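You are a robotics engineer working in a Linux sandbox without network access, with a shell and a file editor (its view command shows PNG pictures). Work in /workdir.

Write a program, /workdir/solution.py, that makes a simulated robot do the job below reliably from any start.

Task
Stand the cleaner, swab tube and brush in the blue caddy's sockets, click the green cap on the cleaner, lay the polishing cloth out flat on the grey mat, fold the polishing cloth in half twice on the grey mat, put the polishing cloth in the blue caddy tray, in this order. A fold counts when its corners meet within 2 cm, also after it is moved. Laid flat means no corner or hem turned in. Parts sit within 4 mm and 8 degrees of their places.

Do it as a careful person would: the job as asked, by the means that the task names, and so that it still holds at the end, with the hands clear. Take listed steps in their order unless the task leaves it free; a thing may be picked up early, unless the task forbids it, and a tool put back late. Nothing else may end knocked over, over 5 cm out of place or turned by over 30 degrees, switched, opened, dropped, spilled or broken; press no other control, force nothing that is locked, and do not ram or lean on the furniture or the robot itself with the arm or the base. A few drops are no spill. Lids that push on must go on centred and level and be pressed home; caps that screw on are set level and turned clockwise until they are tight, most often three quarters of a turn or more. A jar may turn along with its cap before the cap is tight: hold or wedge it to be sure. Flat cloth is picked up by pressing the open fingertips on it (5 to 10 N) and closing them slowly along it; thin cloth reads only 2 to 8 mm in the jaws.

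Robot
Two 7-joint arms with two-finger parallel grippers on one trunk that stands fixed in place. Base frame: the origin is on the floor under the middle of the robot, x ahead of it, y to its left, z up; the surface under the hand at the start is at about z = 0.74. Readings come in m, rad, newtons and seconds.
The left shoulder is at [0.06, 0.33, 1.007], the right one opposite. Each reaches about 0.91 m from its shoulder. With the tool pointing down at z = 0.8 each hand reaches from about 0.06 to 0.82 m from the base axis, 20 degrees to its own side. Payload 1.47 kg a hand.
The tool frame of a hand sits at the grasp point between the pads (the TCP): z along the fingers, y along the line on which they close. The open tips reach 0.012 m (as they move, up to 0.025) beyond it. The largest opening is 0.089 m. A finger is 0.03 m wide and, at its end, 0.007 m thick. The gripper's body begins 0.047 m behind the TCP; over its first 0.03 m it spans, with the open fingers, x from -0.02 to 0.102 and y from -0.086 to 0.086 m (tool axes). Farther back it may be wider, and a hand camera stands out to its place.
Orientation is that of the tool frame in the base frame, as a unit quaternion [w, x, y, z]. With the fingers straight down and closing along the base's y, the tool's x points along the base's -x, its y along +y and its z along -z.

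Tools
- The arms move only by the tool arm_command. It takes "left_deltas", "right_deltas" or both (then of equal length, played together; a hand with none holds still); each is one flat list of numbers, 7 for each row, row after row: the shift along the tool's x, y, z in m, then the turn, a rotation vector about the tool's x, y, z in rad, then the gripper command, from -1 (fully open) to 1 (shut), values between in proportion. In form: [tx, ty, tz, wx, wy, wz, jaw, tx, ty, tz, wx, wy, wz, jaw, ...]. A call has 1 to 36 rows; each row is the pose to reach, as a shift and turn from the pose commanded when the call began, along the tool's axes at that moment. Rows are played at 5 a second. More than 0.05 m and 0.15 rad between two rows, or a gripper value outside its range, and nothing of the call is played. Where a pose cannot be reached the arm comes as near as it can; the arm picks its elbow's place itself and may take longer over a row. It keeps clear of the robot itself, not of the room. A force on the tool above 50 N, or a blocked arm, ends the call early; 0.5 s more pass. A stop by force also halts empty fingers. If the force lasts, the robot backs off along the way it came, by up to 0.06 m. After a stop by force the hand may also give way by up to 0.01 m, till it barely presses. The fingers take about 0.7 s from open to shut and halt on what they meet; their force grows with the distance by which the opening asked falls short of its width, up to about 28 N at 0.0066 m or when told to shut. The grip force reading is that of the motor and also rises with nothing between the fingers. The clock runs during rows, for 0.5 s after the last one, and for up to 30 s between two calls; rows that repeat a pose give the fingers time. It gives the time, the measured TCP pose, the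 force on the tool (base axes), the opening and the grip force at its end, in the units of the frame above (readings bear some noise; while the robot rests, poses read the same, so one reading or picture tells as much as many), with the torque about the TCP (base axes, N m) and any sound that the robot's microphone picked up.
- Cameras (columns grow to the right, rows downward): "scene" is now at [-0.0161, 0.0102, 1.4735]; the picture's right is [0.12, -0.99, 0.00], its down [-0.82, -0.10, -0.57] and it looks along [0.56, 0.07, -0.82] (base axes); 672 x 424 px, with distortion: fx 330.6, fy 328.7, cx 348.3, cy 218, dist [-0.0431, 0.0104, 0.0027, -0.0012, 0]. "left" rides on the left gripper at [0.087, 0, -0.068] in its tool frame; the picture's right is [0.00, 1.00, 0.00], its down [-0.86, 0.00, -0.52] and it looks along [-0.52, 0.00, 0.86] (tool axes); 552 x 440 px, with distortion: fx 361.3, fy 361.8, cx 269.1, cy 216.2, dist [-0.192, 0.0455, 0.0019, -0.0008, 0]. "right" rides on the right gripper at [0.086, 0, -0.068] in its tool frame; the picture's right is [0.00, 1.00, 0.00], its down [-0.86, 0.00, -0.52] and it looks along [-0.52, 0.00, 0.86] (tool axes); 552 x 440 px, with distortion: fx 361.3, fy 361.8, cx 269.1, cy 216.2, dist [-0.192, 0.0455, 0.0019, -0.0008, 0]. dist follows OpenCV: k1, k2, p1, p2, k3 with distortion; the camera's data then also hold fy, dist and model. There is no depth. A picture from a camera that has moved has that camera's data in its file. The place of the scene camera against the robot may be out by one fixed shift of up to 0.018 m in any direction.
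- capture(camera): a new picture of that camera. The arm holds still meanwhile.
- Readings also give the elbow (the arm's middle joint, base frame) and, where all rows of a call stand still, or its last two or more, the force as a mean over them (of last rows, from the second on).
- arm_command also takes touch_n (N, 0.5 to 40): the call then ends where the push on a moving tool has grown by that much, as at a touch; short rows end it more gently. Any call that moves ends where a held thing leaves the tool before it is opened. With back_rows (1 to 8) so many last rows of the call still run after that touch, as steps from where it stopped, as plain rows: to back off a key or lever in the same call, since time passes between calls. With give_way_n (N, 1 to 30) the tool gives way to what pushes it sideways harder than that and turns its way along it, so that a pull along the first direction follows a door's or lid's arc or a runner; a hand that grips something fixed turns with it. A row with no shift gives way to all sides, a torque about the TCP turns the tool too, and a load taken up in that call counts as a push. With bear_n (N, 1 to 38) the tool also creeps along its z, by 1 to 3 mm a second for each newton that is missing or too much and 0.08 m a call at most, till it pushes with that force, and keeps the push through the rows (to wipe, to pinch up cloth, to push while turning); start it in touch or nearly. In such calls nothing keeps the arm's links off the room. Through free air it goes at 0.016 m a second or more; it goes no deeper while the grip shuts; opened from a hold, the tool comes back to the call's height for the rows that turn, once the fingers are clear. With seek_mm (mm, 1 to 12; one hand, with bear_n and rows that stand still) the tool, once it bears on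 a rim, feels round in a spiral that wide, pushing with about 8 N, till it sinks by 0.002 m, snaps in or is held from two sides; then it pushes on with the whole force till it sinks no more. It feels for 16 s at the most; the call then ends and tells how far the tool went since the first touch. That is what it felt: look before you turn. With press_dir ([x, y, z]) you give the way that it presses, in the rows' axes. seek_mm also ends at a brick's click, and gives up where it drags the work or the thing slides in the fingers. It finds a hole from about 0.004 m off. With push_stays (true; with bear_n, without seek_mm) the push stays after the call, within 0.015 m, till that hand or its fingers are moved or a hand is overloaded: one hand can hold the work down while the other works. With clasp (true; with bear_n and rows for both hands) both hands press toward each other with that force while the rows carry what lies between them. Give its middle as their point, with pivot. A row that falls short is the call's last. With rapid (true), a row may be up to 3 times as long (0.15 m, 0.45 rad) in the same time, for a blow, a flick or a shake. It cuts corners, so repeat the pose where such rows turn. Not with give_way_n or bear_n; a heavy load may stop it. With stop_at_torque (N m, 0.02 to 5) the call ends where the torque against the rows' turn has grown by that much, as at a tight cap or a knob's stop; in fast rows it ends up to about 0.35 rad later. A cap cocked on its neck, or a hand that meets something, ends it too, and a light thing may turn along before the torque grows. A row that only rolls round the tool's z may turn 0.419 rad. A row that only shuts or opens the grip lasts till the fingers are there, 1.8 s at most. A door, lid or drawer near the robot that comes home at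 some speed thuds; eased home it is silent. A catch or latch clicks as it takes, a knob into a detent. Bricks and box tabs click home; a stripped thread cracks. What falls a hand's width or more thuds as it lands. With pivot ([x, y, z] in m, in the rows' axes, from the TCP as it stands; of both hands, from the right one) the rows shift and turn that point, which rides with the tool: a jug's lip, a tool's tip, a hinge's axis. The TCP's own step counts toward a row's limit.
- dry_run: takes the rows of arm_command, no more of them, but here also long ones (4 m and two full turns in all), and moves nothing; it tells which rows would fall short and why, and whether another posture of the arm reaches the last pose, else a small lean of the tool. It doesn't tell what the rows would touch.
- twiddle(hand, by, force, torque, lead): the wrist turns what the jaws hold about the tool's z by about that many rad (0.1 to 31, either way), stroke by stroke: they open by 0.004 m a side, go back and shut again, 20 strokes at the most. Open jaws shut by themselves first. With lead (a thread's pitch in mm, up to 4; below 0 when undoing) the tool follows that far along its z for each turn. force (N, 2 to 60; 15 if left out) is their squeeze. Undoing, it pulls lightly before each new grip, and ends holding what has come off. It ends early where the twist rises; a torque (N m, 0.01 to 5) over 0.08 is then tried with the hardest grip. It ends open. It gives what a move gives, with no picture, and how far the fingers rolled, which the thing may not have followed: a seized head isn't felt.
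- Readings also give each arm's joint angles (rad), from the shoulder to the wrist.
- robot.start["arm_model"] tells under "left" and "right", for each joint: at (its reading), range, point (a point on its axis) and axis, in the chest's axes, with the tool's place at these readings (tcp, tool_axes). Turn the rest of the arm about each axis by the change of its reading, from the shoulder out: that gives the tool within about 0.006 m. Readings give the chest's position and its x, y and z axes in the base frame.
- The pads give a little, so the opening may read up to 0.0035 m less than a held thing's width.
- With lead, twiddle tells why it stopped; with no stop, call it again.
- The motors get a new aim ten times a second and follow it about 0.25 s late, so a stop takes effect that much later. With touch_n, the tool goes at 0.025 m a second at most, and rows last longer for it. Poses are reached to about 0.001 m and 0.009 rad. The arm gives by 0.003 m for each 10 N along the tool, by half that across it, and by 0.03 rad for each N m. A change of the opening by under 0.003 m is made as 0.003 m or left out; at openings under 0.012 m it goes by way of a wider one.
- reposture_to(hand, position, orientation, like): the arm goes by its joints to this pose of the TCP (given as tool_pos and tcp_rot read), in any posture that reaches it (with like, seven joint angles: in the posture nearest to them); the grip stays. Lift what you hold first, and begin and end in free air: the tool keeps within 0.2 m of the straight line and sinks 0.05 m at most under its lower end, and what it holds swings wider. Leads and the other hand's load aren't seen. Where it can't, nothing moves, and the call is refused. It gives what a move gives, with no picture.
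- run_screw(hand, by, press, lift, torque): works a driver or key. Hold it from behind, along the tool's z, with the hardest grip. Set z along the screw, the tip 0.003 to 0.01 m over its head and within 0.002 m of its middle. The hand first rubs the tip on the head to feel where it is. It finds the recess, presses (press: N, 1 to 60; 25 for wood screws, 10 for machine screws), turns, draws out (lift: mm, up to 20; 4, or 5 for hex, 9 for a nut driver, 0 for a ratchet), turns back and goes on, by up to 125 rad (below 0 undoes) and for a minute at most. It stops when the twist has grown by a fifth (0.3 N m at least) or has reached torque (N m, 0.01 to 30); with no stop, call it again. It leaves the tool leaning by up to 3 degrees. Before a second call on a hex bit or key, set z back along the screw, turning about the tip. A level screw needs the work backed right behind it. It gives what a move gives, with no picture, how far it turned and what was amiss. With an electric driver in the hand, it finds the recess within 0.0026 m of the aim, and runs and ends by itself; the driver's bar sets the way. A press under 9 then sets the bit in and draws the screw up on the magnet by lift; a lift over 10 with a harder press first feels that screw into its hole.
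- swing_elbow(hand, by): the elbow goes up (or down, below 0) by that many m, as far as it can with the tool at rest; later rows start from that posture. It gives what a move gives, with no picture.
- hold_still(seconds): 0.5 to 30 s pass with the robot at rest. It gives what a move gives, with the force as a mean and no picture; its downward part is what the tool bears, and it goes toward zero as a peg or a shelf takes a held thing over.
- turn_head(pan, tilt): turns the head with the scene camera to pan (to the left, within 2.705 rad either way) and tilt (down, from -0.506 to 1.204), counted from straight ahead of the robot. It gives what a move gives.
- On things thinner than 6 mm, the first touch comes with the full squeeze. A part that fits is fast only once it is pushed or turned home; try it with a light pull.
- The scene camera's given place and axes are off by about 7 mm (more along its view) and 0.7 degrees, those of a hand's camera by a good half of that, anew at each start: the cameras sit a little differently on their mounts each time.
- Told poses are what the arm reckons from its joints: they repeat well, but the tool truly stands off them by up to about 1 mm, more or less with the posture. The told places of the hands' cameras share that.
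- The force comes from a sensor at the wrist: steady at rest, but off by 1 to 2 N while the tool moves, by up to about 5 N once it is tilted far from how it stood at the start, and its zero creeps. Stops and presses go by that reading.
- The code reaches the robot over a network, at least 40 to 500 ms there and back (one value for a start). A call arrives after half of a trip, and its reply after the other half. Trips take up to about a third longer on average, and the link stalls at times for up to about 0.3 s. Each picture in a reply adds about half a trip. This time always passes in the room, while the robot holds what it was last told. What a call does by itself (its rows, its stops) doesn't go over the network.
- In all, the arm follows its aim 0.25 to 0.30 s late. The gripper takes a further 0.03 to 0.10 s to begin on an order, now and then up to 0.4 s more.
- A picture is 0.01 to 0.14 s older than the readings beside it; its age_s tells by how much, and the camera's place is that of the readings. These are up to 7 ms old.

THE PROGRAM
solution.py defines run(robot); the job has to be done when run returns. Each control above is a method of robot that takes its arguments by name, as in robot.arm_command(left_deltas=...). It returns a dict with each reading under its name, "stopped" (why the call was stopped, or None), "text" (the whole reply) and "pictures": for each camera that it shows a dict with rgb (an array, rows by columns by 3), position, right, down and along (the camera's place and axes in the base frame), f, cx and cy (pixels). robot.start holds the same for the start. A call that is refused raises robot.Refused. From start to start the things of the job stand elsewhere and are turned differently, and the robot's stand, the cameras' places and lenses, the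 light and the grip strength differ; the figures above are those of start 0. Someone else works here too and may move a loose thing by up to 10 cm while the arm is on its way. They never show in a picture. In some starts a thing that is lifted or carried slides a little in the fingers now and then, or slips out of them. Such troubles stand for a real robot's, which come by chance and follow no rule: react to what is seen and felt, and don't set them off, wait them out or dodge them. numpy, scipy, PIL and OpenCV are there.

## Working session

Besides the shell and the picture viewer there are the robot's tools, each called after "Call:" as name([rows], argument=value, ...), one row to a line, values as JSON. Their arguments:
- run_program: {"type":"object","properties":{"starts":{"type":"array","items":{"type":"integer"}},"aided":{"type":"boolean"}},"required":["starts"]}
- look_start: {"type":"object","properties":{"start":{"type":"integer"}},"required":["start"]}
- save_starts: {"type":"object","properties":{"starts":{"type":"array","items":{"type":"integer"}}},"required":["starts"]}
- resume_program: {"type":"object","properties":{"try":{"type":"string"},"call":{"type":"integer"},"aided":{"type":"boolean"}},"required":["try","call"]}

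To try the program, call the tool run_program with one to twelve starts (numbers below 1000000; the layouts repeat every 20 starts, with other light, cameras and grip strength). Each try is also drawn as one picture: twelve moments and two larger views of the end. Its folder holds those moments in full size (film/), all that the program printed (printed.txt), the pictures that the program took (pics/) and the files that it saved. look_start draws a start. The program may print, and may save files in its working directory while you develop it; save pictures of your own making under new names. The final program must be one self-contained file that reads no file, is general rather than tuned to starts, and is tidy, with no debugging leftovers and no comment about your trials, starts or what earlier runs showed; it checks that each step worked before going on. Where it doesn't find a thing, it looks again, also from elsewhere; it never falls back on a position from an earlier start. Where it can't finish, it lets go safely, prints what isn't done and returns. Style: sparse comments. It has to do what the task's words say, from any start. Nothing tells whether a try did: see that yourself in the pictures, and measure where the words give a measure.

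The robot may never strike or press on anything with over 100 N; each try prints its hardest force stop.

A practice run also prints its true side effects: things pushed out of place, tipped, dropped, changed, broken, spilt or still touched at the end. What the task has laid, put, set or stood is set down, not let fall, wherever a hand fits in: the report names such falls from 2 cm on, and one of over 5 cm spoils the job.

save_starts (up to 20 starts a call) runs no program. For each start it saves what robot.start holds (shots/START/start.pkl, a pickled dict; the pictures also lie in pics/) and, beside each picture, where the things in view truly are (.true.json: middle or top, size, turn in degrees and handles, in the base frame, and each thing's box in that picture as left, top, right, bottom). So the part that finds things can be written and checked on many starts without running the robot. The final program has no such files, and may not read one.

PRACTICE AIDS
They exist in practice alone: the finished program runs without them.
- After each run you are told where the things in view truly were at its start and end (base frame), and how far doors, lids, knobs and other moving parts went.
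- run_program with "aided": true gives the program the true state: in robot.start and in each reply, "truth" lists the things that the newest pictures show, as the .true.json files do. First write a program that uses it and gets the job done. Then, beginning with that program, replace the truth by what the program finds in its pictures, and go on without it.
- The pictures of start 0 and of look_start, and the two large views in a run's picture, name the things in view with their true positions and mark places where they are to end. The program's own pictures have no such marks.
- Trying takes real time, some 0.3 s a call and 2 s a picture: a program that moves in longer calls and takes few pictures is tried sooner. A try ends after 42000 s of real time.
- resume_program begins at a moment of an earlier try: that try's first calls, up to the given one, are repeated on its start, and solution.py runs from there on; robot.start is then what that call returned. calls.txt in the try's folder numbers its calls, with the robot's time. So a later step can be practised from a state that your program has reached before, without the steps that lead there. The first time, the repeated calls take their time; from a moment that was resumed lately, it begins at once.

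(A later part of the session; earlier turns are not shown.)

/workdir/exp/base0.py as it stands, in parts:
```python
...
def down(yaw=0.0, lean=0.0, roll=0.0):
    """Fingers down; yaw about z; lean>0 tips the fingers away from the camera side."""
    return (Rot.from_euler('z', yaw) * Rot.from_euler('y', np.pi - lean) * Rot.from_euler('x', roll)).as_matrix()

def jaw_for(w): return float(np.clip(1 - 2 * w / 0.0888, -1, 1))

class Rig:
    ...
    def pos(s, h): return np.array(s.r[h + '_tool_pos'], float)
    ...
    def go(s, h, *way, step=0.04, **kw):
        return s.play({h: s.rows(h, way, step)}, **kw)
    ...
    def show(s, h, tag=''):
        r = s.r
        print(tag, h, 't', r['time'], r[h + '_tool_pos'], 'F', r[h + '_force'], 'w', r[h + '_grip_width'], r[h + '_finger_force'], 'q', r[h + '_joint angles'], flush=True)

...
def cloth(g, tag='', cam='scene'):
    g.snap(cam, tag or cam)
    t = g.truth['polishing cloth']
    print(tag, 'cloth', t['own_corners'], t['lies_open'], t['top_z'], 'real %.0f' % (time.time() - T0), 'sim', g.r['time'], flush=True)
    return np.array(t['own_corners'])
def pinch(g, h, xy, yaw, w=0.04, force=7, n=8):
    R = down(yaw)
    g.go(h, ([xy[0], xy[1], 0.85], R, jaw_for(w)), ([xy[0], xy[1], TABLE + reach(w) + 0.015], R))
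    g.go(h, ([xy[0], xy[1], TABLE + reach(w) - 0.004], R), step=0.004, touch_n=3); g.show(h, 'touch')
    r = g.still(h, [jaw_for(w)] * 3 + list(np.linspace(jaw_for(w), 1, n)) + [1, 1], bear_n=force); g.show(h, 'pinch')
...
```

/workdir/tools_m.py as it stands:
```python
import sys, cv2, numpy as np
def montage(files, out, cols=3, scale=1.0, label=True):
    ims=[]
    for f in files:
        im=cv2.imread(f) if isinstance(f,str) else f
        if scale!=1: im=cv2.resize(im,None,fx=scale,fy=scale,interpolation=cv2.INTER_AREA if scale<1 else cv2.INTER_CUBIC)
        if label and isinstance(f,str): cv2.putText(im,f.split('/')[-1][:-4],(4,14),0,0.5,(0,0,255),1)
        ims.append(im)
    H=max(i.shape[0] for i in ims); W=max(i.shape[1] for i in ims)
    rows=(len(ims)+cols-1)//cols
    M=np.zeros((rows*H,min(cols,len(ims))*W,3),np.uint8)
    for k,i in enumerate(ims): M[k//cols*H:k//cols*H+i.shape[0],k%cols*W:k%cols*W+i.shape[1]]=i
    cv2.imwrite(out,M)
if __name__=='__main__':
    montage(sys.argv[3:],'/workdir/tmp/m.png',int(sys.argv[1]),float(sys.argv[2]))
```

Call:
run_program(starts=[0], aided=true)

```text
start 0: the program ran to its end; ended at 34 s after 22 calls; force stops 0; side effects: none; picture: runs/003_start0/film.png
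truly, at the start (base frame, m): screen cleaner middle [0.37, -0.151, 0.791], turned -142.0 degrees; swab tube middle [0.369, -0.209, 0.779], turned -95.0 degrees; dust brush middle [0.379, -0.258, 0.79], turned -109.0 degrees; cleaner cap middle [0.378, -0.349, 0.754], turned -97.0 degrees; polishing cloth middle [0.536, 0.263, 0.756], its own corners [[0.495, 0.224, 0.741], [0.555, 0.179, 0.755], [0.592, 0.328, 0.743], [0.468, 0.287, 0.741]], 27% lying open; grey mat top [0.52, 0.04, 0.74], turned -90.0 degrees; blue caddy tray top [0.525, -0.265, 0.744], turned -90.0 degrees; cleaning caddy middle [0.553, -0.265, 0.756], turned -90.0 degrees; bench supply middle [0.546, -0.53, 0.81], turned -90.0 degrees
truly, at the end (base frame, m): screen cleaner middle [0.37, -0.151, 0.791], turned -142.0 degrees; swab tube middle [0.369, -0.209, 0.779], turned -95.0 degrees; dust brush middle [0.379, -0.258, 0.79], turned -109.0 degrees; cleaner cap middle [0.378, -0.349, 0.754], turned -97.0 degrees; polishing cloth middle [0.54, 0.267, 0.754], its own corners [[0.496, 0.233, 0.741], [0.556, 0.187, 0.747], [0.602, 0.333, 0.744], [0.508, 0.246, 0.772]], 26% lying open; grey mat top [0.52, 0.04, 0.74], turned -90.0 degrees; blue caddy tray top [0.525, -0.265, 0.744], turned -90.0 degrees; cleaning caddy middle [0.553, -0.265, 0.756], turned -90.0 degrees; bench supply middle [0.546, -0.53, 0.81], turned -90.0 degrees; red test lead middle [0.38, -0.566, 0.743]; black test lead middle [0.275, -0.566, 0.743]
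ue caddy tray', 'top': [0.525, -0.265, 0.744], 'size': [0.194, 0.194], 'yaw': -90.0}, {'name': 'dead battery', 'centre': [0.416, 0.438, 0.742], 'size': [0.042, 0.071, 0.005], 'yaw': -90.0, 'tilt': 0, 'foot_top_z': [0.74, 0.745]}, {'name': 'smartphone cover', 'centre': [0.435, 0.52, 0.744], 'size': [0.059, 0.124, 0.008], 'yaw': -90.0, 'tilt': 0, 'foot_top_z': [0.74, 0.748]}, {'name': 'coil plate', 'centre': [0.555, 0.52, 0.743], 'size': [0.048, 0.05, 0.006], 'yaw': -90.0, 'tilt': 0, 'foot_top_z': [0.74, 0.746]}, {'name': 'connector bracket', 'centre': [0.625, 0.52, 0.742], 'size': [0.036, 0.012, 0.004], 'yaw': -90.0, 'tilt': 0, 'foot_top_z': [0.74, 0.744]}, {'name': 'cleaning caddy', 'centre': [0.553, -0.265, 0.756], 'size': [0.2, 0.256, 0.032], 'yaw': -90.0, 'tilt': 0, 'foot_top_z': [0.74, 0.772]}, {'name': 'bench supply', 'centre': [0.546, -0.53, 0.81], 'size': [0.11, 0.179, 0.14], 'yaw': -90.0, 'tilt': 0, 'foot_top_z': [0.74, 0.88]}]
lift1 cloth [[0.495, 0.233, 0.741], [0.556, 0.187, 0.748], [0.601, 0.334, 0.744], [0.47, 0.281, 0.827]] 0.27 0.847 real 56 sim 13.6
stopped stopped in row 4 (left hand): the held thing left the tool; the commanded pose is now the measured one
 left t 15.4 [0.4936, 0.2382, 0.9651] F [0.0, 0.4, 0.4] w 0.0 18.8 q [-1.438, 0.476, 1.815, 2.114, -0.499, 1.199, -2.693]
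hang cloth [[0.496, 0.233, 0.741], [0.556, 0.187, 0.747], [0.602, 0.333, 0.744], [0.508, 0.246, 0.772]] 0.26 0.789 real 64 sim 15.4
hang cloth [[0.496, 0.233, 0.741], [0.556, 0.187, 0.747], [0.602, 0.333, 0.744], [0.508, 0.246, 0.772]] 0.26 0.789 real 65 sim 15.4
 right t 18.9 [0.4675, -0.2238, 1.0569] F [-0.5, 0.0, -0.1] w 0.0888 0.0 q [2.054, -2.019, -0.74, 2.236, -1.257, 1.772, -3.061]
hang cloth [[0.496, 0.233, 0.741], [0.556, 0.187, 0.747], [0.602, 0.333, 0.744], [0.508, 0.246, 0.772]] 0.26 0.789 real 72 sim 18.9
hang cloth [[0.496, 0.233, 0.741], [0.556, 0.187, 0.747], [0.602, 0.333, 0.744], [0.508, 0.246, 0.772]] 0.26 0.789 real 78 sim 21.6
hang cloth [[0.496, 0.233, 0.741], [0.556, 0.187, 0.747], [0.602, 0.333, 0.744], [0.508, 0.246, 0.772]] 0.26 0.789 real 79 sim 21.6
laid cloth [[0.496, 0.233, 0.741], [0.556, 0.187, 0.747], [0.602, 0.333, 0.744], [0.508, 0.246, 0.772]] 0.26 0.789 real 88 sim 26.6
laid cloth [[0.496, 0.233, 0.741], [0.556, 0.187, 0.747], [0.602, 0.333, 0.744], [0.508, 0.246, 0.772]] 0.26 0.789 real 90 sim 26.6
free cloth [[0.496, 0.233, 0.741], [0.556, 0.187, 0.747], [0.602, 0.333, 0.744], [0.508, 0.246, 0.772]] 0.26 0.789 real 101 sim 33.3
```

```bash
cd /workdir; grep -v "^\[{" runs/003_start0/printed.txt | head -8| cut -c1-220; ls runs/003_start0/pics/*left.png; python3 tools_m.py 3 0.9 $(ls runs/003_start0/pics/*left.png | sed -n 2,4p)
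```

```text
top cloth [[0.495, 0.224, 0.741], [0.555, 0.179, 0.755], [0.592, 0.328, 0.743], [0.468, 0.287, 0.741]] 0.27 0.797 real 5 sim 2.9
stopped stopped in row 5 (left hand): the force on the tool changed by as much as was asked; the commanded pose now lies on the row's line, as far along as the tool got
touch left t 7.6 [0.4851, 0.281, 0.7668] F [0.1, 0.2, 1.1] w 0.0499 0.0 q [-0.99, 0.529, 1.065, 2.353, -0.784, 0.67, -2.808]
pinch left t 11.5 [0.4851, 0.281, 0.7672] F [0.3, -0.9, 5.1] w 0.0003 24.3 q [-0.986, 0.525, 1.065, 2.353, -0.785, 0.672, -2.806]
pinched cloth [[0.495, 0.233, 0.741], [0.557, 0.187, 0.752], [0.601, 0.336, 0.743], [0.471, 0.284, 0.741]] 0.28 0.788 real 44 sim 11.5
 left t 13.6 [0.4848, 0.2816, 0.8651] F [-0.3, 0.2, 0.0] w 0.0003 24.4 q [-1.396, 0.545, 1.585, 2.309, -0.688, 0.965, -2.855]
lift1 cloth [[0.495, 0.233, 0.741], [0.556, 0.187, 0.748], [0.601, 0.334, 0.744], [0.47, 0.281, 0.827]] 0.27 0.847 real 56 sim 13.6
stopped stopped in row 4 (left hand): the held thing left the tool; the commanded pose is now the measured one
runs/003_start0/pics/000_left.png
runs/003_start0/pics/002_left.png
runs/003_start0/pics/008_left.png
runs/003_start0/pics/010_left.png
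runs/003_start0/pics/013_left.png
runs/003_start0/pics/023_left.png
runs/003_start0/pics/026_left.png
```

View /workdir/tmp/m.png

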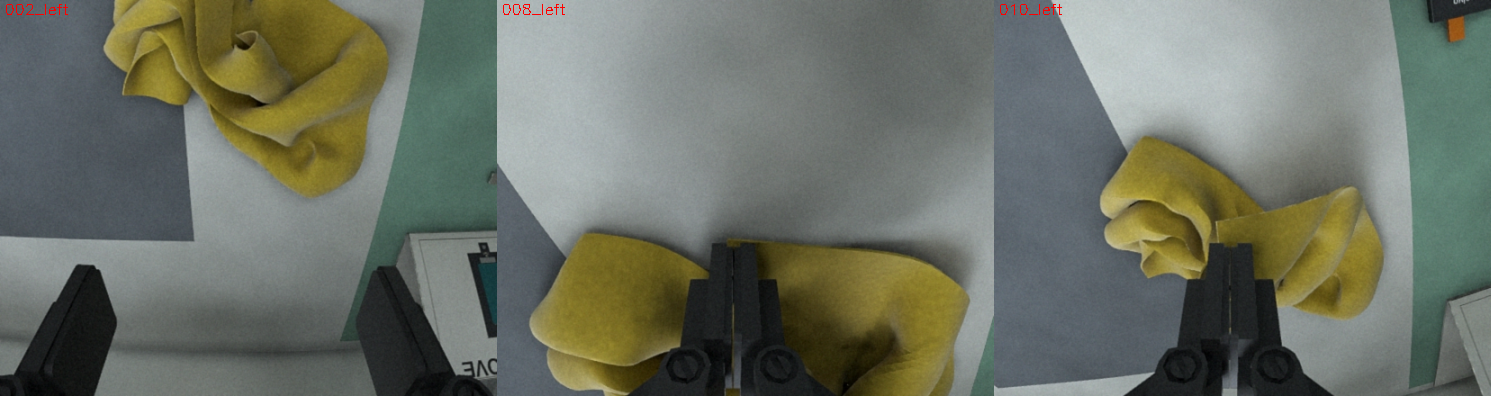

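```bash
cd /workdir; cat > tools_v.py <<'EOF'
import pickle, json, cv2, numpy as np
from tools_m import montage
def project(p, P):
    P=np.asarray(P,float); d=P-p['position']; z=d@p['along']
    x=d@p['right']/z; y=d@p['down']/z; k1,k2,p1,p2,_=p['dist']; r=x*x+y*y; g=1+k1*r+k2*r*r
    return np.stack([p['f']*(x*g+2*p1*x*y+p2*(r+2*x*x))+p['cx'], p['fy']*(y*g+p1*(r+2*y*y)+2*p2*x*y)+p['cy']],-1)
def top(p,c,half=0.15,res=0.001,z=0.742):
    n=int(2*half/res); u,v=np.meshgrid(np.arange(n),np.arange(n))
    P=np.stack([c[0]+half-v*res,c[1]+half-u*res,np.full(u.shape,z)],-1)
    m=project(p,P).astype(np.float32)
    return cv2.remap(p['rgb'][:,:,::-1],m[...,0],m[...,1],cv2.INTER_CUBIC), (lambda Q:(int(round((c[1]+half-Q[1])/res)),int(round((c[0]+half-Q[0])/res))))
def onplane(p,Q,z=0.742):
    Q=np.array(Q);d=Q-p['position'];return p['position']+d*(z-p['position'][2])/d[2]
def truth(i):
    T={}
    for c in ['scene','right','left']:
        for t in json.load(open(f'/workdir/shots/{i}/pics/000_{c}.true.json'))['things']: T[t['name']]=t
    return T
EOF
python3 -c "
from tools_v import *
ims=[]
for i in range(20):
    s=pickle.load(open(f'shots/{i}/start.pkl','rb')); t=truth(i)['polishing cloth']; p=s['pictures']['left']
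    im,f=top(p,t['centre'],0.14,0.001)
    for k,Q in enumerate(t['own_corners']):
        q=f(onplane(p,Q)); cv2.circle(im,q,3,(0,0,255),1); cv2.putText(im,'%d:%d'%(k,1000*(Q[2]-0.74)),(q[0]+4,q[1]),0,0.4,(0,0,255),1)
    cv2.putText(im,str(i),(4,14),0,0.5,(255,0,0),1); ims.append(im)
montage(ims,'tmp/m.png',5)
"
```

```text
(no output)
```

View /workdir/tmp/m.png

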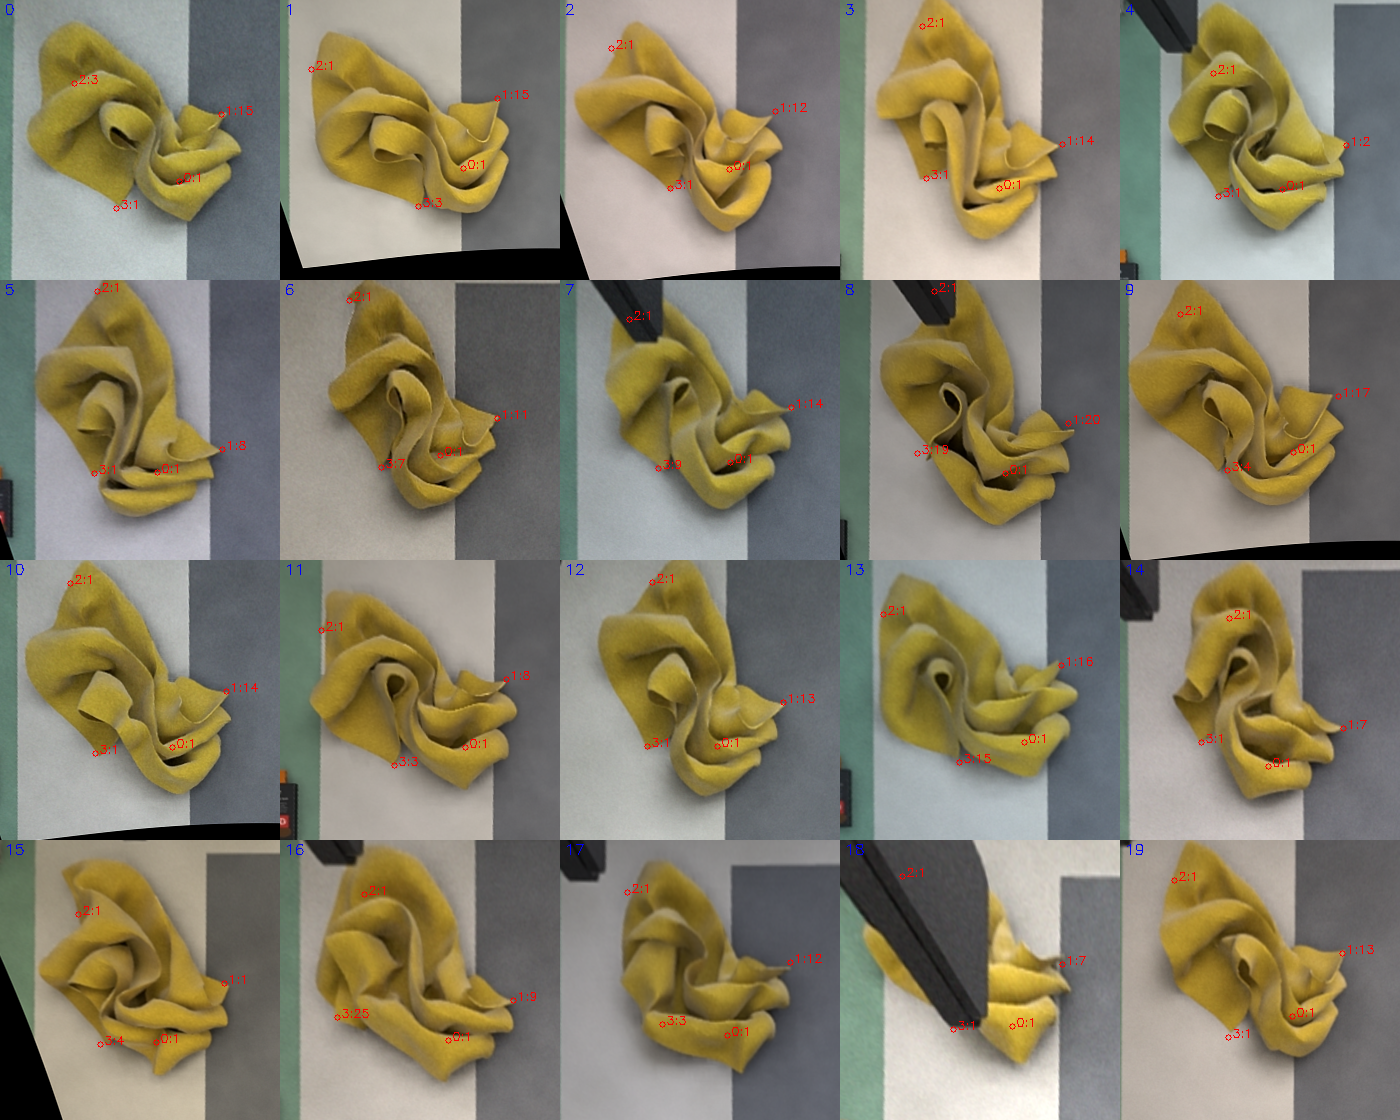

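```bash
cd /workdir
cat >> exp/base0.py <<'EOF'
KEYS = {0.4514: 0, 0.4545: 1, 0.4513: 2, 0.3882: 3, 0.4318: 4, 0.3903: 5, 0.4376: 6, 0.483: 7, 0.4424: 8, 0.438: 9}
def which(g): return KEYS.get(g.r['left_tool_pos'][0], -1)
def unit(v): return v / np.linalg.norm(v)
def near_yaw(a, ref=0.0, per=np.pi): return (a - ref + per / 2) % per - per / 2 + ref
EOF
cat > exp/e3.py <<'EOF'
def run(robot):
    g = Rig(robot); T = g.truth; s = which(g)
    C = np.array(T['polishing cloth']['own_corners']); c = np.array(T['polishing cloth']['centre']); m = np.array(T['grey mat']['top'])
    k, inset, turn, w = {0: (3, 0.035, 0, 0.045), 9: (1, 0.025, 0, 0.06), 8: (3, 0.09, 0, 0.07), 6: (3, 0.03, np.pi / 2, 0.045)}[s]
    d = unit(c[:2] - C[k, :2])
    if k == 3: d = unit(np.array([1, 0.55]))
    pinch(g, 'left', C[k, :2] + inset * d, near_yaw(np.arctan2(d[1], d[0]) + turn), w)
    cloth(g, 'pinched', 'left')
    p = g.pos('left')
    r = g.go('left', (p + [0, 0, 0.1],), step=0.02); g.show('left')
    cloth(g, 'lift1', 'left')
    g.go('left', ([0.5, 0.2, 1.05], down()), ([0.55, 0.1, 1.22], down()), step=0.03); g.show('left')
    cloth(g, 'hang'); cloth(g, 'hang', 'left')
    g.go('right', ([0.5, -0.2, 1.05], down(np.pi / 2, 0.7))); g.show('right')
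    cloth(g, 'hang', 'right')
    g.go('right', ([0.45, -0.3, 1.05], down()))
    g.go('left', (m + [0.18, 0, 0.46], down(0)), (m + [0.18, 0, 0.38],), (m + [-0.15, 0, 0.06],), (m + [-0.22, 0, 0.03],), step=0.025); g.show('left')
    cloth(g, 'laid')
    g.go('left', (None, None, jaw_for(0.05), 3), (m + [-0.22, 0, 0.1],), (m + [0.08, 0, 0.34], down(0, -0.3), -1))
    cloth(g, 'free', 'left')
EOF
cat exp/base0.py exp/e3.py > solution.py; (for i in $(seq 1 12); do sleep 10; top -bn1 | head -10 | tail -4; done > tmp/top.txt &) 
```

```text
(no output)
```

Call:
run_program(starts=[0,6,8,9], aided=true)

```text
start 0: the program ran to its end; ended at 30 s after 16 calls; force stops 0; side effects: none; picture: runs/004_start0/film.png
truly, at the start (base frame, m): screen cleaner middle [0.37, -0.151, 0.791], turned -142.0 degrees; swab tube middle [0.369, -0.209, 0.779], turned -95.0 degrees; dust brush middle [0.379, -0.258, 0.79], turned -109.0 degrees; cleaner cap middle [0.378, -0.349, 0.754], turned -97.0 degrees; polishing cloth middle [0.536, 0.263, 0.756], its own corners [[0.495, 0.224, 0.741], [0.555, 0.179, 0.755], [0.592, 0.328, 0.743], [0.468, 0.287, 0.741]], 27% lying open; grey mat top [0.52, 0.04, 0.74], turned -90.0 degrees; blue caddy tray top [0.525, -0.265, 0.744], turned -90.0 degrees; cleaning caddy middle [0.553, -0.265, 0.756], turned -90.0 degrees; bench supply middle [0.546, -0.53, 0.81], turned -90.0 degrees
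truly, at the end (base frame, m): screen cleaner middle [0.37, -0.151, 0.791], turned -142.0 degrees; swab tube middle [0.369, -0.209, 0.779], turned -95.0 degrees; dust brush middle [0.379, -0.258, 0.79], turned -109.0 degrees; cleaner cap middle [0.378, -0.349, 0.754], turned -97.0 degrees; polishing cloth middle [0.549, 0.099, 0.755], its own corners [[0.507, 0.159, 0.747], [0.59, 0.1, 0.741], [0.562, 0.099, 0.764], [0.432, 0.094, 0.741]], 26% lying open; grey mat top [0.52, 0.04, 0.74], turned -90.0 degrees; blue caddy tray top [0.525, -0.265, 0.744], turned -90.0 degrees; cleaning caddy middle [0.553, -0.265, 0.756], turned -90.0 degrees; bench supply middle [0.546, -0.53, 0.81], turned -90.0 degrees; red test lead middle [0.38, -0.566, 0.743]; black test lead middle [0.275, -0.566, 0.743]
stopped stopped in row 5 (left hand): the force on the tool changed by as much as was asked; the commanded pose now lies on the row's line, as far along as the tool got
touch left t 4.6 [0.4992, 0.3034, 0.7663] F [0.1, -0.3, 1.4] w 0.0456 0.3 q [0.213, 0.278, -0.147, 2.361, 0.08, 0.506, -2.639]
pinch left t 8.5 [0.5003, 0.3034, 0.7664] F [-0.4, 0.6, 7.4] w 0.0024 28.1 q [0.206, 0.279, -0.141, 2.358, 0.089, 0.506, -2.646]
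pinched cloth [[0.495, 0.224, 0.741], [0.552, 0.177, 0.75], [0.592, 0.327, 0.744], [0.47, 0.294, 0.752]] 0.25 0.79 real 42 sim 8.5
 left t 10.5 [0.4993, 0.3035, 0.8629] F [0.1, -0.2, 0.0] w 0.0024 28.5 q [0.208, 0.052, -0.15, 2.302, 0.019, 0.791, -2.594]
lift1 cloth [[0.495, 0.224, 0.741], [0.552, 0.177, 0.75], [0.591, 0.324, 0.745], [0.469, 0.294, 0.849]] 0.25 0.852 real 55 sim 10.5
 left t 14.6 [0.5469, 0.1, 1.216] F [-0.2, 0.0, 0.3] w 0.0024 27.6 q [0.435, 0.597, 0.037, 0.435, -0.033, 2.108, -2.695]
hang cloth [[0.537, 0.136, 0.93], [0.603, 0.064, 0.823], [0.526, 0.085, 0.948], [0.516, 0.106, 1.2]] 0.16 1.204 real 82 sim 14.6
hang cloth [[0.539, 0.144, 0.932], [0.597, 0.096, 0.822], [0.549, 0.091, 0.948], [0.516, 0.106, 1.201]] 0.15 1.205 real 84 sim 14.6
 right t 18.1 [0.4733, -0.2083, 1.0546] F [-0.4, -0.5, -0.3] w 0.0888 0.0 q [2.403, -2.025, -0.532, 2.101, -1.388, 2.124, -3.061]
hang cloth [[0.541, 0.139, 0.932], [0.595, 0.087, 0.822], [0.546, 0.085, 0.948], [0.516, 0.106, 1.201]] 0.15 1.205 real 102 sim 18.1
 left t 22.0 [0.5471, 0.0998, 1.2158] F [-0.4, -0.1, 0.0] w 0.0024 27.6 q [0.435, 0.59, 0.037, 0.449, -0.031, 2.101, -2.695]
laid cloth [[0.542, 0.136, 0.931], [0.595, 0.084, 0.822], [0.548, 0.082, 0.948], [0.516, 0.106, 1.201]] 0.15 1.205 real 126 sim 22.0
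free cloth [[0.507, 0.159, 0.747], [0.59, 0.1, 0.741], [0.562, 0.099, 0.764], [0.432, 0.094, 0.741]] 0.26 0.791 real 143 sim 29.2

start 6: the program ran to its end; ended at 27 s after 16 calls; force stops 0; side effects: none; picture: runs/004_start6/film.png
truly, at the start (base frame, m): screen cleaner middle [0.353, -0.292, 0.791], turned -147.0 degrees; swab tube middle [0.329, -0.114, 0.779], turned 2.0 degrees; dust brush middle [0.339, -0.352, 0.79], turned -95.0 degrees; cleaner cap middle [0.351, -0.198, 0.754], turned 52.0 degrees; polishing cloth middle [0.564, 0.255, 0.757], its own corners [[0.529, 0.235, 0.741], [0.561, 0.177, 0.751], [0.685, 0.326, 0.741], [0.515, 0.292, 0.747]], 24% lying open; grey mat top [0.52, 0.04, 0.74], turned -90.0 degrees; blue caddy tray top [0.525, -0.265, 0.744], turned -90.0 degrees; cleaning caddy middle [0.553, -0.265, 0.756], turned -90.0 degrees; bench supply middle [0.546, -0.53, 0.81], turned -90.0 degrees; dead battery middle [0.416, 0.438, 0.742], turned -90.0 degrees
truly, at the end (base frame, m): screen cleaner middle [0.353, -0.292, 0.791], turned -147.0 degrees; swab tube middle [0.329, -0.114, 0.779], turned 2.0 degrees; dust brush middle [0.339, -0.352, 0.79], turned -95.0 degrees; cleaner cap middle [0.351, -0.198, 0.754], turned 52.0 degrees; polishing cloth middle [0.564, 0.255, 0.757], its own corners [[0.529, 0.235, 0.741], [0.561, 0.177, 0.751], [0.685, 0.326, 0.741], [0.515, 0.292, 0.747]], 24% lying open; grey mat top [0.52, 0.04, 0.74], turned -90.0 degrees; blue caddy tray top [0.525, -0.265, 0.744], turned -90.0 degrees; cleaning caddy middle [0.553, -0.265, 0.756], turned -90.0 degrees; bench supply middle [0.546, -0.53, 0.81], turned -90.0 degrees; red test lead middle [0.38, -0.566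, 0.743]; black test lead middle [0.275, -0.566, 0.743]
touch left t 5.5 [0.5255, 0.2831, 0.8761] F [-0.3, 0.5, 0.4] w 0.0451 0.0 q [2.129, -1.833, -1.112, 2.061, -1.6, 2.094, -3.065]
pinch left t 7.5 [0.525, 0.2837, 0.8626] F [-0.1, 0.2, -0.2] w 0.0319 0.1 q [2.114, -1.845, -1.141, 2.072, -1.616, 2.079, -3.063]
pinched cloth [[0.529, 0.235, 0.741], [0.561, 0.177, 0.751], [0.685, 0.326, 0.741], [0.515, 0.292, 0.747]] 0.24 0.803 real 14 sim 7.5
 left t 9.4 [0.5246, 0.283, 0.9642] F [-0.4, 0.6, 0.4] w 0.0 19.2 q [2.171, -1.599, -1.016, 1.923, -1.386, 2.101, -3.047]
lift1 cloth [[0.529, 0.235, 0.741], [0.561, 0.177, 0.751], [0.685, 0.326, 0.741], [0.515, 0.292, 0.747]] 0.24 0.803 real 18 sim 9.4
 left t 13.2 [0.5457, 0.1079, 1.206] F [-0.2, -0.1, -0.1] w 0.0 19.1 q [3.077, -0.771, -1.522, 0.646, -1.045, 2.21, -2.36]
hang cloth [[0.529, 0.235, 0.741], [0.561, 0.177, 0.751], [0.685, 0.326, 0.741], [0.515, 0.292, 0.747]] 0.24 0.803 real 26 sim 13.2
hang cloth [[0.529, 0.235, 0.741], [0.561, 0.177, 0.751], [0.685, 0.326, 0.741], [0.515, 0.292, 0.747]] 0.24 0.803 real 27 sim 13.2
 right t 16.7 [0.4736, -0.2083, 1.0506] F [-0.6, 1.2, -0.4] w 0.0888 0.0 q [2.377, -2.021, -0.559, 2.114, -1.386, 2.105, -3.063]
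hang cloth [[0.529, 0.235, 0.741], [0.561, 0.177, 0.751], [0.685, 0.326, 0.741], [0.515, 0.292, 0.747]] 0.24 0.803 real 35 sim 16.7
 left t 20.4 [0.5485, 0.1073, 1.2048] F [0.7, 0.0, 0.1] w 0.0 19.0 q [3.06, -0.719, -1.669, 0.675, -0.902, 2.145, -2.382]
laid cloth [[0.529, 0.235, 0.741], [0.561, 0.177, 0.751], [0.685, 0.326, 0.741], [0.515, 0.292, 0.747]] 0.24 0.803 real 43 sim 20.4
free cloth [[0.529, 0.235, 0.741], [0.561, 0.177, 0.751], [0.685, 0.326, 0.741], [0.515, 0.292, 0.747]] 0.24 0.803 real 54 sim 26.8

start 8: the program ran to its end; ended at 36 s after 16 calls; force stops 0; side effects: none; picture: runs/004_start8/film.png
truly, at the start (base frame, m): screen cleaner middle [0.36, -0.214, 0.791], turned -105.0 degrees; swab tube middle [0.37, -0.386, 0.779], turned -115.0 degrees; dust brush middle [0.391, -0.314, 0.79], turned -104.0 degrees; cleaner cap middle [0.335, -0.276, 0.754], turned -22.0 degrees; polishing cloth middle [0.533, 0.274, 0.757], its own corners [[0.48, 0.249, 0.741], [0.52, 0.183, 0.76], [0.663, 0.321, 0.741], [0.492, 0.326, 0.759]], 28% lying open; grey mat top [0.52, 0.04, 0.74], turned -90.0 degrees; blue caddy tray top [0.525, -0.265, 0.744], turned -90.0 degrees; cleaning caddy middle [0.553, -0.265, 0.756], turned -90.0 degrees; dead battery middle [0.416, 0.438, 0.742], turned -90.0 degrees; bench supply middle [0.546, -0.53, 0.81], turned -90.0 degrees
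truly, at the end (base frame, m): screen cleaner middle [0.36, -0.214, 0.791], turned -105.0 degrees; swab tube middle [0.37, -0.386, 0.779], turned -115.0 degrees; dust brush middle [0.391, -0.314, 0.79], turned -104.0 degrees; cleaner cap middle [0.335, -0.276, 0.754], turned -22.0 degrees; polishing cloth middle [0.535, 0.109, 0.755], its own corners [[0.55, 0.171, 0.741], [0.538, 0.108, 0.741], [0.656, 0.166, 0.741], [0.48, 0.217, 0.741]], 25% lying open; grey mat top [0.52, 0.04, 0.74], turned -90.0 degrees; blue caddy tray top [0.525, -0.265, 0.744], turned -90.0 degrees; cleaning caddy middle [0.553, -0.265, 0.756], turned -90.0 degrees; bench supply middle [0.546, -0.53, 0.81], turned -90.0 degrees; red test lead middle [0.38, -0.566, 0.743]; black test lead middle [0.275, -0.566, 0.743]
stopped stopped in row 5 (left hand): the force on the tool changed by as much as was asked; the commanded pose now lies on the row's line, as far along as the tool got
touch left t 4.5 [0.5716, 0.3696, 0.7614] F [-0.1, 0.3, 1.5] w 0.0699 0.1 q [0.305, 0.503, -0.389, 2.061, 0.311, 0.634, -2.932]
pinch left t 13.8 [0.5727, 0.3685, 0.7669] F [-0.1, 0.3, 8.1] w 0.0027 7.4 q [0.298, 0.489, -0.382, 2.061, 0.305, 0.639, -2.934]
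pinched cloth [[0.48, 0.249, 0.741], [0.52, 0.183, 0.759], [0.665, 0.328, 0.741], [0.478, 0.333, 0.742]] 0.34 0.795 real 66 sim 13.8
 left t 15.8 [0.5706, 0.3696, 0.862] F [-0.2, 0.2, -0.1] w 0.0021 6.6 q [0.33, 0.291, -0.433, 2.021, 0.162, 0.864, -2.838]
lift1 cloth [[0.48, 0.248, 0.741], [0.522, 0.184, 0.758], [0.64, 0.377, 0.741], [0.55, 0.409, 0.792]] 0.35 0.862 real 77 sim 15.8
 left t 20.2 [0.5489, 0.1011, 1.2157] F [-0.1, 0.2, -0.3] w 0.0021 6.1 q [0.487, 0.623, -0.18, 0.391, 0.124, 2.128, -2.726]
hang cloth [[0.506, 0.161, 0.915], [0.529, 0.104, 0.873], [0.584, 0.149, 1.06], [0.556, 0.121, 1.137]] 0.12 1.215 real 103 sim 20.2
hang cloth [[0.517, 0.163, 0.914], [0.544, 0.097, 0.873], [0.603, 0.143, 1.058], [0.558, 0.122, 1.137]] 0.12 1.215 real 106 sim 20.2
 right t 24.5 [0.4757, -0.2047, 1.0542] F [0.1, 0.5, -0.1] w 0.0888 0.1 q [2.409, -2.016, -0.541, 2.096, -1.396, 2.119, -3.061]
hang cloth [[0.519, 0.157, 0.913], [0.533, 0.09, 0.873], [0.588, 0.147, 1.059], [0.558, 0.12, 1.137]] 0.12 1.215 real 130 sim 24.5
 left t 28.5 [0.5497, 0.1014, 1.2147] F [-0.1, 0.3, -0.2] w 0.0021 6.5 q [0.485, 0.627, -0.18, 0.389, 0.124, 2.126, -2.737]
laid cloth [[0.521, 0.159, 0.912], [0.535, 0.092, 0.872], [0.591, 0.146, 1.057], [0.559, 0.121, 1.136]] 0.12 1.214 real 154 sim 28.5
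free cloth [[0.55, 0.171, 0.741], [0.538, 0.108, 0.741], [0.656, 0.166, 0.741], [0.48, 0.217, 0.741]] 0.25 0.798 real 171 sim 35.7

start 9: the program ran to its end; ended at 29 s after 16 calls; force stops 0; side effects: none; picture: runs/004_start9/film.png
truly, at the start (base frame, m): screen cleaner middle [0.386, -0.17, 0.791], turned -119.0 degrees; swab tube middle [0.34, -0.36, 0.779], turned 8.0 degrees; dust brush middle [0.347, -0.302, 0.79], turned -75.0 degrees; cleaner cap middle [0.37, -0.23, 0.754], turned 20.0 degrees; polishing cloth middle [0.462, 0.274, 0.757], its own corners [[0.43, 0.241, 0.741], [0.48, 0.194, 0.757], [0.569, 0.355, 0.741], [0.412, 0.306, 0.744]], 26% lying open; grey mat top [0.52, 0.04, 0.74], turned -90.0 degrees; blue caddy tray top [0.525, -0.265, 0.744], turned -90.0 degrees; cleaning caddy middle [0.553, -0.265, 0.756], turned -90.0 degrees; bench supply middle [0.546, -0.53, 0.81], turned -90.0 degrees; dead battery middle [0.416, 0.438, 0.742], turned -90.0 degrees; red test lead middle [0.38, -0.566, 0.743]
truly, at the end (base frame, m): screen cleaner middle [0.386, -0.17, 0.791], turned -119.0 degrees; swab tube middle [0.34, -0.36, 0.779], turned 8.0 degrees; dust brush middle [0.347, -0.302, 0.79], turned -75.0 degrees; cleaner cap middle [0.37, -0.23, 0.754], turned 20.0 degrees; polishing cloth middle [0.462, 0.274, 0.757], its own corners [[0.43, 0.241, 0.741], [0.48, 0.194, 0.757], [0.569, 0.355, 0.741], [0.412, 0.306, 0.744]], 26% lying open; grey mat top [0.52, 0.04, 0.74], turned -90.0 degrees; blue caddy tray top [0.525, -0.265, 0.744], turned -90.0 degrees; cleaning caddy middle [0.553, -0.265, 0.756], turned -90.0 degrees; bench supply middle [0.546, -0.53, 0.81], turned -90.0 degrees; red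 test lead middle [0.38, -0.566, 0.743]; black test lead middle [0.275, -0.566, 0.743]
touch left t 4.3 [0.4685, 0.208, 0.8666] F [-0.4, -0.2, 0.2] w 0.0601 0.1 q [2.213, -1.878, -1.131, 2.218, -1.564, 2.101, -3.056]
pinch left t 5.6 [0.4678, 0.2094, 0.8588] F [-0.2, 0.2, 0.2] w 0.0601 0.1 q [2.196, -1.887, -1.152, 2.231, -1.578, 2.091, -3.061]
pinched cloth [[0.43, 0.241, 0.741], [0.48, 0.194, 0.757], [0.569, 0.355, 0.741], [0.412, 0.306, 0.744]] 0.26 0.8 real 11 sim 5.6
 left t 7.8 [0.4684, 0.2078, 0.9605] F [0.0, -0.1, -0.1] w 0.0 22.4 q [2.26, -1.618, -1.004, 2.073, -1.318, 2.089, -3.037]
lift1 cloth [[0.43, 0.241, 0.741], [0.48, 0.194, 0.757], [0.569, 0.355, 0.741], [0.412, 0.306, 0.744]] 0.26 0.8 real 16 sim 7.8
 left t 12.2 [0.5461, 0.108, 1.2053] F [-0.2, -0.2, -0.1] w 0.0 22.1 q [3.075, -0.805, -1.424, 0.649, -1.129, 2.238, -2.346]
hang cloth [[0.43, 0.241, 0.741], [0.48, 0.194, 0.757], [0.569, 0.355, 0.741], [0.412, 0.306, 0.744]] 0.26 0.8 real 25 sim 12.2
hang cloth [[0.43, 0.241, 0.741], [0.48, 0.194, 0.757], [0.569, 0.355, 0.741], [0.412, 0.306, 0.744]] 0.26 0.8 real 27 sim 12.2
 right t 16.8 [0.4798, -0.2201, 1.0568] F [0.1, 0.8, -1.1] w 0.0888 0.1 q [2.416, -2.019, -0.503, 2.073, -1.403, 2.162, -3.061]
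hang cloth [[0.43, 0.241, 0.741], [0.48, 0.194, 0.757], [0.569, 0.355, 0.741], [0.412, 0.306, 0.744]] 0.26 0.8 real 36 sim 16.8
 left t 21.8 [0.5484, 0.1078, 1.2048] F [0.0, 0.2, 0.2] w 0.0 22.5 q [3.079, -0.731, -1.656, 0.649, -0.929, 2.164, -2.393]
laid cloth [[0.43, 0.241, 0.741], [0.48, 0.194, 0.757], [0.569, 0.355, 0.741], [0.412, 0.306, 0.744]] 0.26 0.8 real 48 sim 21.8
free cloth [[0.43, 0.241, 0.741], [0.48, 0.194, 0.757], [0.569, 0.355, 0.741], [0.412, 0.306, 0.744]] 0.26 0.8 real 59 sim 28.6
```

```bash
cd /workdir; tail -8 tmp/top.txt; for r in $(ls -d runs/* | tail -4); do echo $r; cut -c1-170 $r/printed.txt; done
```

```text
  PID USER      PR  NI    VIRT    RES    SHR S  %CPU  %MEM     TIME+ COMMAND
    1 root      10 -10   68128  14952   9916 S   0.0   0.4   0:05.50 process_a+
    2 root      20   0       0      0      0 S   0.0   0.0   0:00.00 kthreadd
    3 root      20   0       0      0      0 S   0.0   0.0   0:00.00 pool_work+
  PID USER      PR  NI    VIRT    RES    SHR S  %CPU  %MEM     TIME+ COMMAND
    1 root      10 -10   67096  14300   9916 S   0.0   0.4   0:05.53 process_a+
    2 root      20   0       0      0      0 S   0.0   0.0   0:00.00 kthreadd
    3 root      20   0       0      0      0 S   0.0   0.0   0:00.00 pool_work+
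runs/004_start0
stopped stopped in row 5 (left hand): the force on the tool changed by as much as was asked; the commanded pose now lies on the row's line, as far along as the tool got
touch left t 4.6 [0.4992, 0.3034, 0.7663] F [0.1, -0.3, 1.4] w 0.0456 0.3 q [0.213, 0.278, -0.147, 2.361, 0.08, 0.506, -2.639]
pinch left t 8.5 [0.5003, 0.3034, 0.7664] F [-0.4, 0.6, 7.4] w 0.0024 28.1 q [0.206, 0.279, -0.141, 2.358, 0.089, 0.506, -2.646]
pinched cloth [[0.495, 0.224, 0.741], [0.552, 0.177, 0.75], [0.592, 0.327, 0.744], [0.47, 0.294, 0.752]] 0.25 0.79 real 42 sim 8.5
 left t 10.5 [0.4993, 0.3035, 0.8629] F [0.1, -0.2, 0.0] w 0.0024 28.5 q [0.208, 0.052, -0.15, 2.302, 0.019, 0.791, -2.594]
lift1 cloth [[0.495, 0.224, 0.741], [0.552, 0.177, 0.75], [0.591, 0.324, 0.745], [0.469, 0.294, 0.849]] 0.25 0.852 real 55 sim 10.5
 left t 14.6 [0.5469, 0.1, 1.216] F [-0.2, 0.0, 0.3] w 0.0024 27.6 q [0.435, 0.597, 0.037, 0.435, -0.033, 2.108, -2.695]
hang cloth [[0.537, 0.136, 0.93], [0.603, 0.064, 0.823], [0.526, 0.085, 0.948], [0.516, 0.106, 1.2]] 0.16 1.204 real 82 sim 14.6
hang cloth [[0.539, 0.144, 0.932], [0.597, 0.096, 0.822], [0.549, 0.091, 0.948], [0.516, 0.106, 1.201]] 0.15 1.205 real 84 sim 14.6
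 right t 18.1 [0.4733, -0.2083, 1.0546] F [-0.4, -0.5, -0.3] w 0.0888 0.0 q [2.403, -2.025, -0.532, 2.101, -1.388, 2.124, -3.061]
hang cloth [[0.541, 0.139, 0.932], [0.595, 0.087, 0.822], [0.546, 0.085, 0.948], [0.516, 0.106, 1.201]] 0.15 1.205 real 102 sim 18.1
 left t 22.0 [0.5471, 0.0998, 1.2158] F [-0.4, -0.1, 0.0] w 0.0024 27.6 q [0.435, 0.59, 0.037, 0.449, -0.031, 2.101, -2.695]
laid cloth [[0.542, 0.136, 0.931], [0.595, 0.084, 0.822], [0.548, 0.082, 0.948], [0.516, 0.106, 1.201]] 0.15 1.205 real 126 sim 22.0
free cloth [[0.507, 0.159, 0.747], [0.59, 0.1, 0.741], [0.562, 0.099, 0.764], [0.432, 0.094, 0.741]] 0.26 0.791 real 143 sim 29.2
runs/004_start6
touch left t 5.5 [0.5255, 0.2831, 0.8761] F [-0.3, 0.5, 0.4] w 0.0451 0.0 q [2.129, -1.833, -1.112, 2.061, -1.6, 2.094, -3.065]
pinch left t 7.5 [0.525, 0.2837, 0.8626] F [-0.1, 0.2, -0.2] w 0.0319 0.1 q [2.114, -1.845, -1.141, 2.072, -1.616, 2.079, -3.063]
pinched cloth [[0.529, 0.235, 0.741], [0.561, 0.177, 0.751], [0.685, 0.326, 0.741], [0.515, 0.292, 0.747]] 0.24 0.803 real 14 sim 7.5
 left t 9.4 [0.5246, 0.283, 0.9642] F [-0.4, 0.6, 0.4] w 0.0 19.2 q [2.171, -1.599, -1.016, 1.923, -1.386, 2.101, -3.047]
lift1 cloth [[0.529, 0.235, 0.741], [0.561, 0.177, 0.751], [0.685, 0.326, 0.741], [0.515, 0.292, 0.747]] 0.24 0.803 real 18 sim 9.4
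 left t 13.2 [0.5457, 0.1079, 1.206] F [-0.2, -0.1, -0.1] w 0.0 19.1 q [3.077, -0.771, -1.522, 0.646, -1.045, 2.21, -2.36]
hang cloth [[0.529, 0.235, 0.741], [0.561, 0.177, 0.751], [0.685, 0.326, 0.741], [0.515, 0.292, 0.747]] 0.24 0.803 real 26 sim 13.2
hang cloth [[0.529, 0.235, 0.741], [0.561, 0.177, 0.751], [0.685, 0.326, 0.741], [0.515, 0.292, 0.747]] 0.24 0.803 real 27 sim 13.2
 right t 16.7 [0.4736, -0.2083, 1.0506] F [-0.6, 1.2, -0.4] w 0.0888 0.0 q [2.377, -2.021, -0.559, 2.114, -1.386, 2.105, -3.063]
hang cloth [[0.529, 0.235, 0.741], [0.561, 0.177, 0.751], [0.685, 0.326, 0.741], [0.515, 0.292, 0.747]] 0.24 0.803 real 35 sim 16.7
 left t 20.4 [0.5485, 0.1073, 1.2048] F [0.7, 0.0, 0.1] w 0.0 19.0 q [3.06, -0.719, -1.669, 0.675, -0.902, 2.145, -2.382]
laid cloth [[0.529, 0.235, 0.741], [0.561, 0.177, 0.751], [0.685, 0.326, 0.741], [0.515, 0.292, 0.747]] 0.24 0.803 real 43 sim 20.4
free cloth [[0.529, 0.235, 0.741], [0.561, 0.177, 0.751], [0.685, 0.326, 0.741], [0.515, 0.292, 0.747]] 0.24 0.803 real 54 sim 26.8
runs/004_start8
stopped stopped in row 5 (left hand): the force on the tool changed by as much as was asked; the commanded pose now lies on the row's line, as far along as the tool got
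touch left t 4.5 [0.5716, 0.3696, 0.7614] F [-0.1, 0.3, 1.5] w 0.0699 0.1 q [0.305, 0.503, -0.389, 2.061, 0.311, 0.634, -2.932]
pinch left t 13.8 [0.5727, 0.3685, 0.7669] F [-0.1, 0.3, 8.1] w 0.0027 7.4 q [0.298, 0.489, -0.382, 2.061, 0.305, 0.639, -2.934]
pinched cloth [[0.48, 0.249, 0.741], [0.52, 0.183, 0.759], [0.665, 0.328, 0.741], [0.478, 0.333, 0.742]] 0.34 0.795 real 66 sim 13.8
 left t 15.8 [0.5706, 0.3696, 0.862] F [-0.2, 0.2, -0.1] w 0.0021 6.6 q [0.33, 0.291, -0.433, 2.021, 0.162, 0.864, -2.838]
lift1 cloth [[0.48, 0.248, 0.741], [0.522, 0.184, 0.758], [0.64, 0.377, 0.741], [0.55, 0.409, 0.792]] 0.35 0.862 real 77 sim 15.8
 left t 20.2 [0.5489, 0.1011, 1.2157] F [-0.1, 0.2, -0.3] w 0.0021 6.1 q [0.487, 0.623, -0.18, 0.391, 0.124, 2.128, -2.726]
hang cloth [[0.506, 0.161, 0.915], [0.529, 0.104, 0.873], [0.584, 0.149, 1.06], [0.556, 0.121, 1.137]] 0.12 1.215 real 103 sim 20.2
hang cloth [[0.517, 0.163, 0.914], [0.544, 0.097, 0.873], [0.603, 0.143, 1.058], [0.558, 0.122, 1.137]] 0.12 1.215 real 106 sim 20.2
 right t 24.5 [0.4757, -0.2047, 1.0542] F [0.1, 0.5, -0.1] w 0.0888 0.1 q [2.409, -2.016, -0.541, 2.096, -1.396, 2.119, -3.061]
hang cloth [[0.519, 0.157, 0.913], [0.533, 0.09, 0.873], [0.588, 0.147, 1.059], [0.558, 0.12, 1.137]] 0.12 1.215 real 130 sim 24.5
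 left t 28.5 [0.5497, 0.1014, 1.2147] F [-0.1, 0.3, -0.2] w 0.0021 6.5 q [0.485, 0.627, -0.18, 0.389, 0.124, 2.126, -2.737]
laid cloth [[0.521, 0.159, 0.912], [0.535, 0.092, 0.872], [0.591, 0.146, 1.057], [0.559, 0.121, 1.136]] 0.12 1.214 real 154 sim 28.5
free cloth [[0.55, 0.171, 0.741], [0.538, 0.108, 0.741], [0.656, 0.166, 0.741], [0.48, 0.217, 0.741]] 0.25 0.798 real 171 sim 35.7
runs/004_start9
touch left t 4.3 [0.4685, 0.208, 0.8666] F [-0.4, -0.2, 0.2] w 0.0601 0.1 q [2.213, -1.878, -1.131, 2.218, -1.564, 2.101, -3.056]
pinch left t 5.6 [0.4678, 0.2094, 0.8588] F [-0.2, 0.2, 0.2] w 0.0601 0.1 q [2.196, -1.887, -1.152, 2.231, -1.578, 2.091, -3.061]
pinched cloth [[0.43, 0.241, 0.741], [0.48, 0.194, 0.757], [0.569, 0.355, 0.741], [0.412, 0.306, 0.744]] 0.26 0.8 real 11 sim 5.6
 left t 7.8 [0.4684, 0.2078, 0.9605] F [0.0, -0.1, -0.1] w 0.0 22.4 q [2.26, -1.618, -1.004, 2.073, -1.318, 2.089, -3.037]
lift1 cloth [[0.43, 0.241, 0.741], [0.48, 0.194, 0.757], [0.569, 0.355, 0.741], [0.412, 0.306, 0.744]] 0.26 0.8 real 16 sim 7.8
 left t 12.2 [0.5461, 0.108, 1.2053] F [-0.2, -0.2, -0.1] w 0.0 22.1 q [3.075, -0.805, -1.424, 0.649, -1.129, 2.238, -2.346]
hang cloth [[0.43, 0.241, 0.741], [0.48, 0.194, 0.757], [0.569, 0.355, 0.741], [0.412, 0.306, 0.744]] 0.26 0.8 real 25 sim 12.2
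hang cloth [[0.43, 0.241, 0.741], [0.48, 0.194, 0.757], [0.569, 0.355, 0.741], [0.412, 0.306, 0.744]] 0.26 0.8 real 27 sim 12.2
 right t 16.8 [0.4798, -0.2201, 1.0568] F [0.1, 0.8, -1.1] w 0.0888 0.1 q [2.416, -2.019, -0.503, 2.073, -1.403, 2.162, -3.061]
hang cloth [[0.43, 0.241, 0.741], [0.48, 0.194, 0.757], [0.569, 0.355, 0.741], [0.412, 0.306, 0.744]] 0.26 0.8 real 36 sim 16.8
 left t 21.8 [0.5484, 0.1078, 1.2048] F [0.0, 0.2, 0.2] w 0.0 22.5 q [3.079, -0.731, -1.656, 0.649, -0.929, 2.164, -2.393]
laid cloth [[0.43, 0.241, 0.741], [0.48, 0.194, 0.757], [0.569, 0.355, 0.741], [0.412, 0.306, 0.744]] 0.26 0.8 real 48 sim 21.8
free cloth [[0.43, 0.241, 0.741], [0.48, 0.194, 0.757], [0.569, 0.355, 0.741], [0.412, 0.306, 0.744]] 0.26 0.8 real 59 sim 28.6
```

```bash
cd /workdir; python3 tools_m.py 3 0.85 $(ls runs/004_start0/pics/*.png | sed -n '4,8p;10p')
```

```text
(no output)
```

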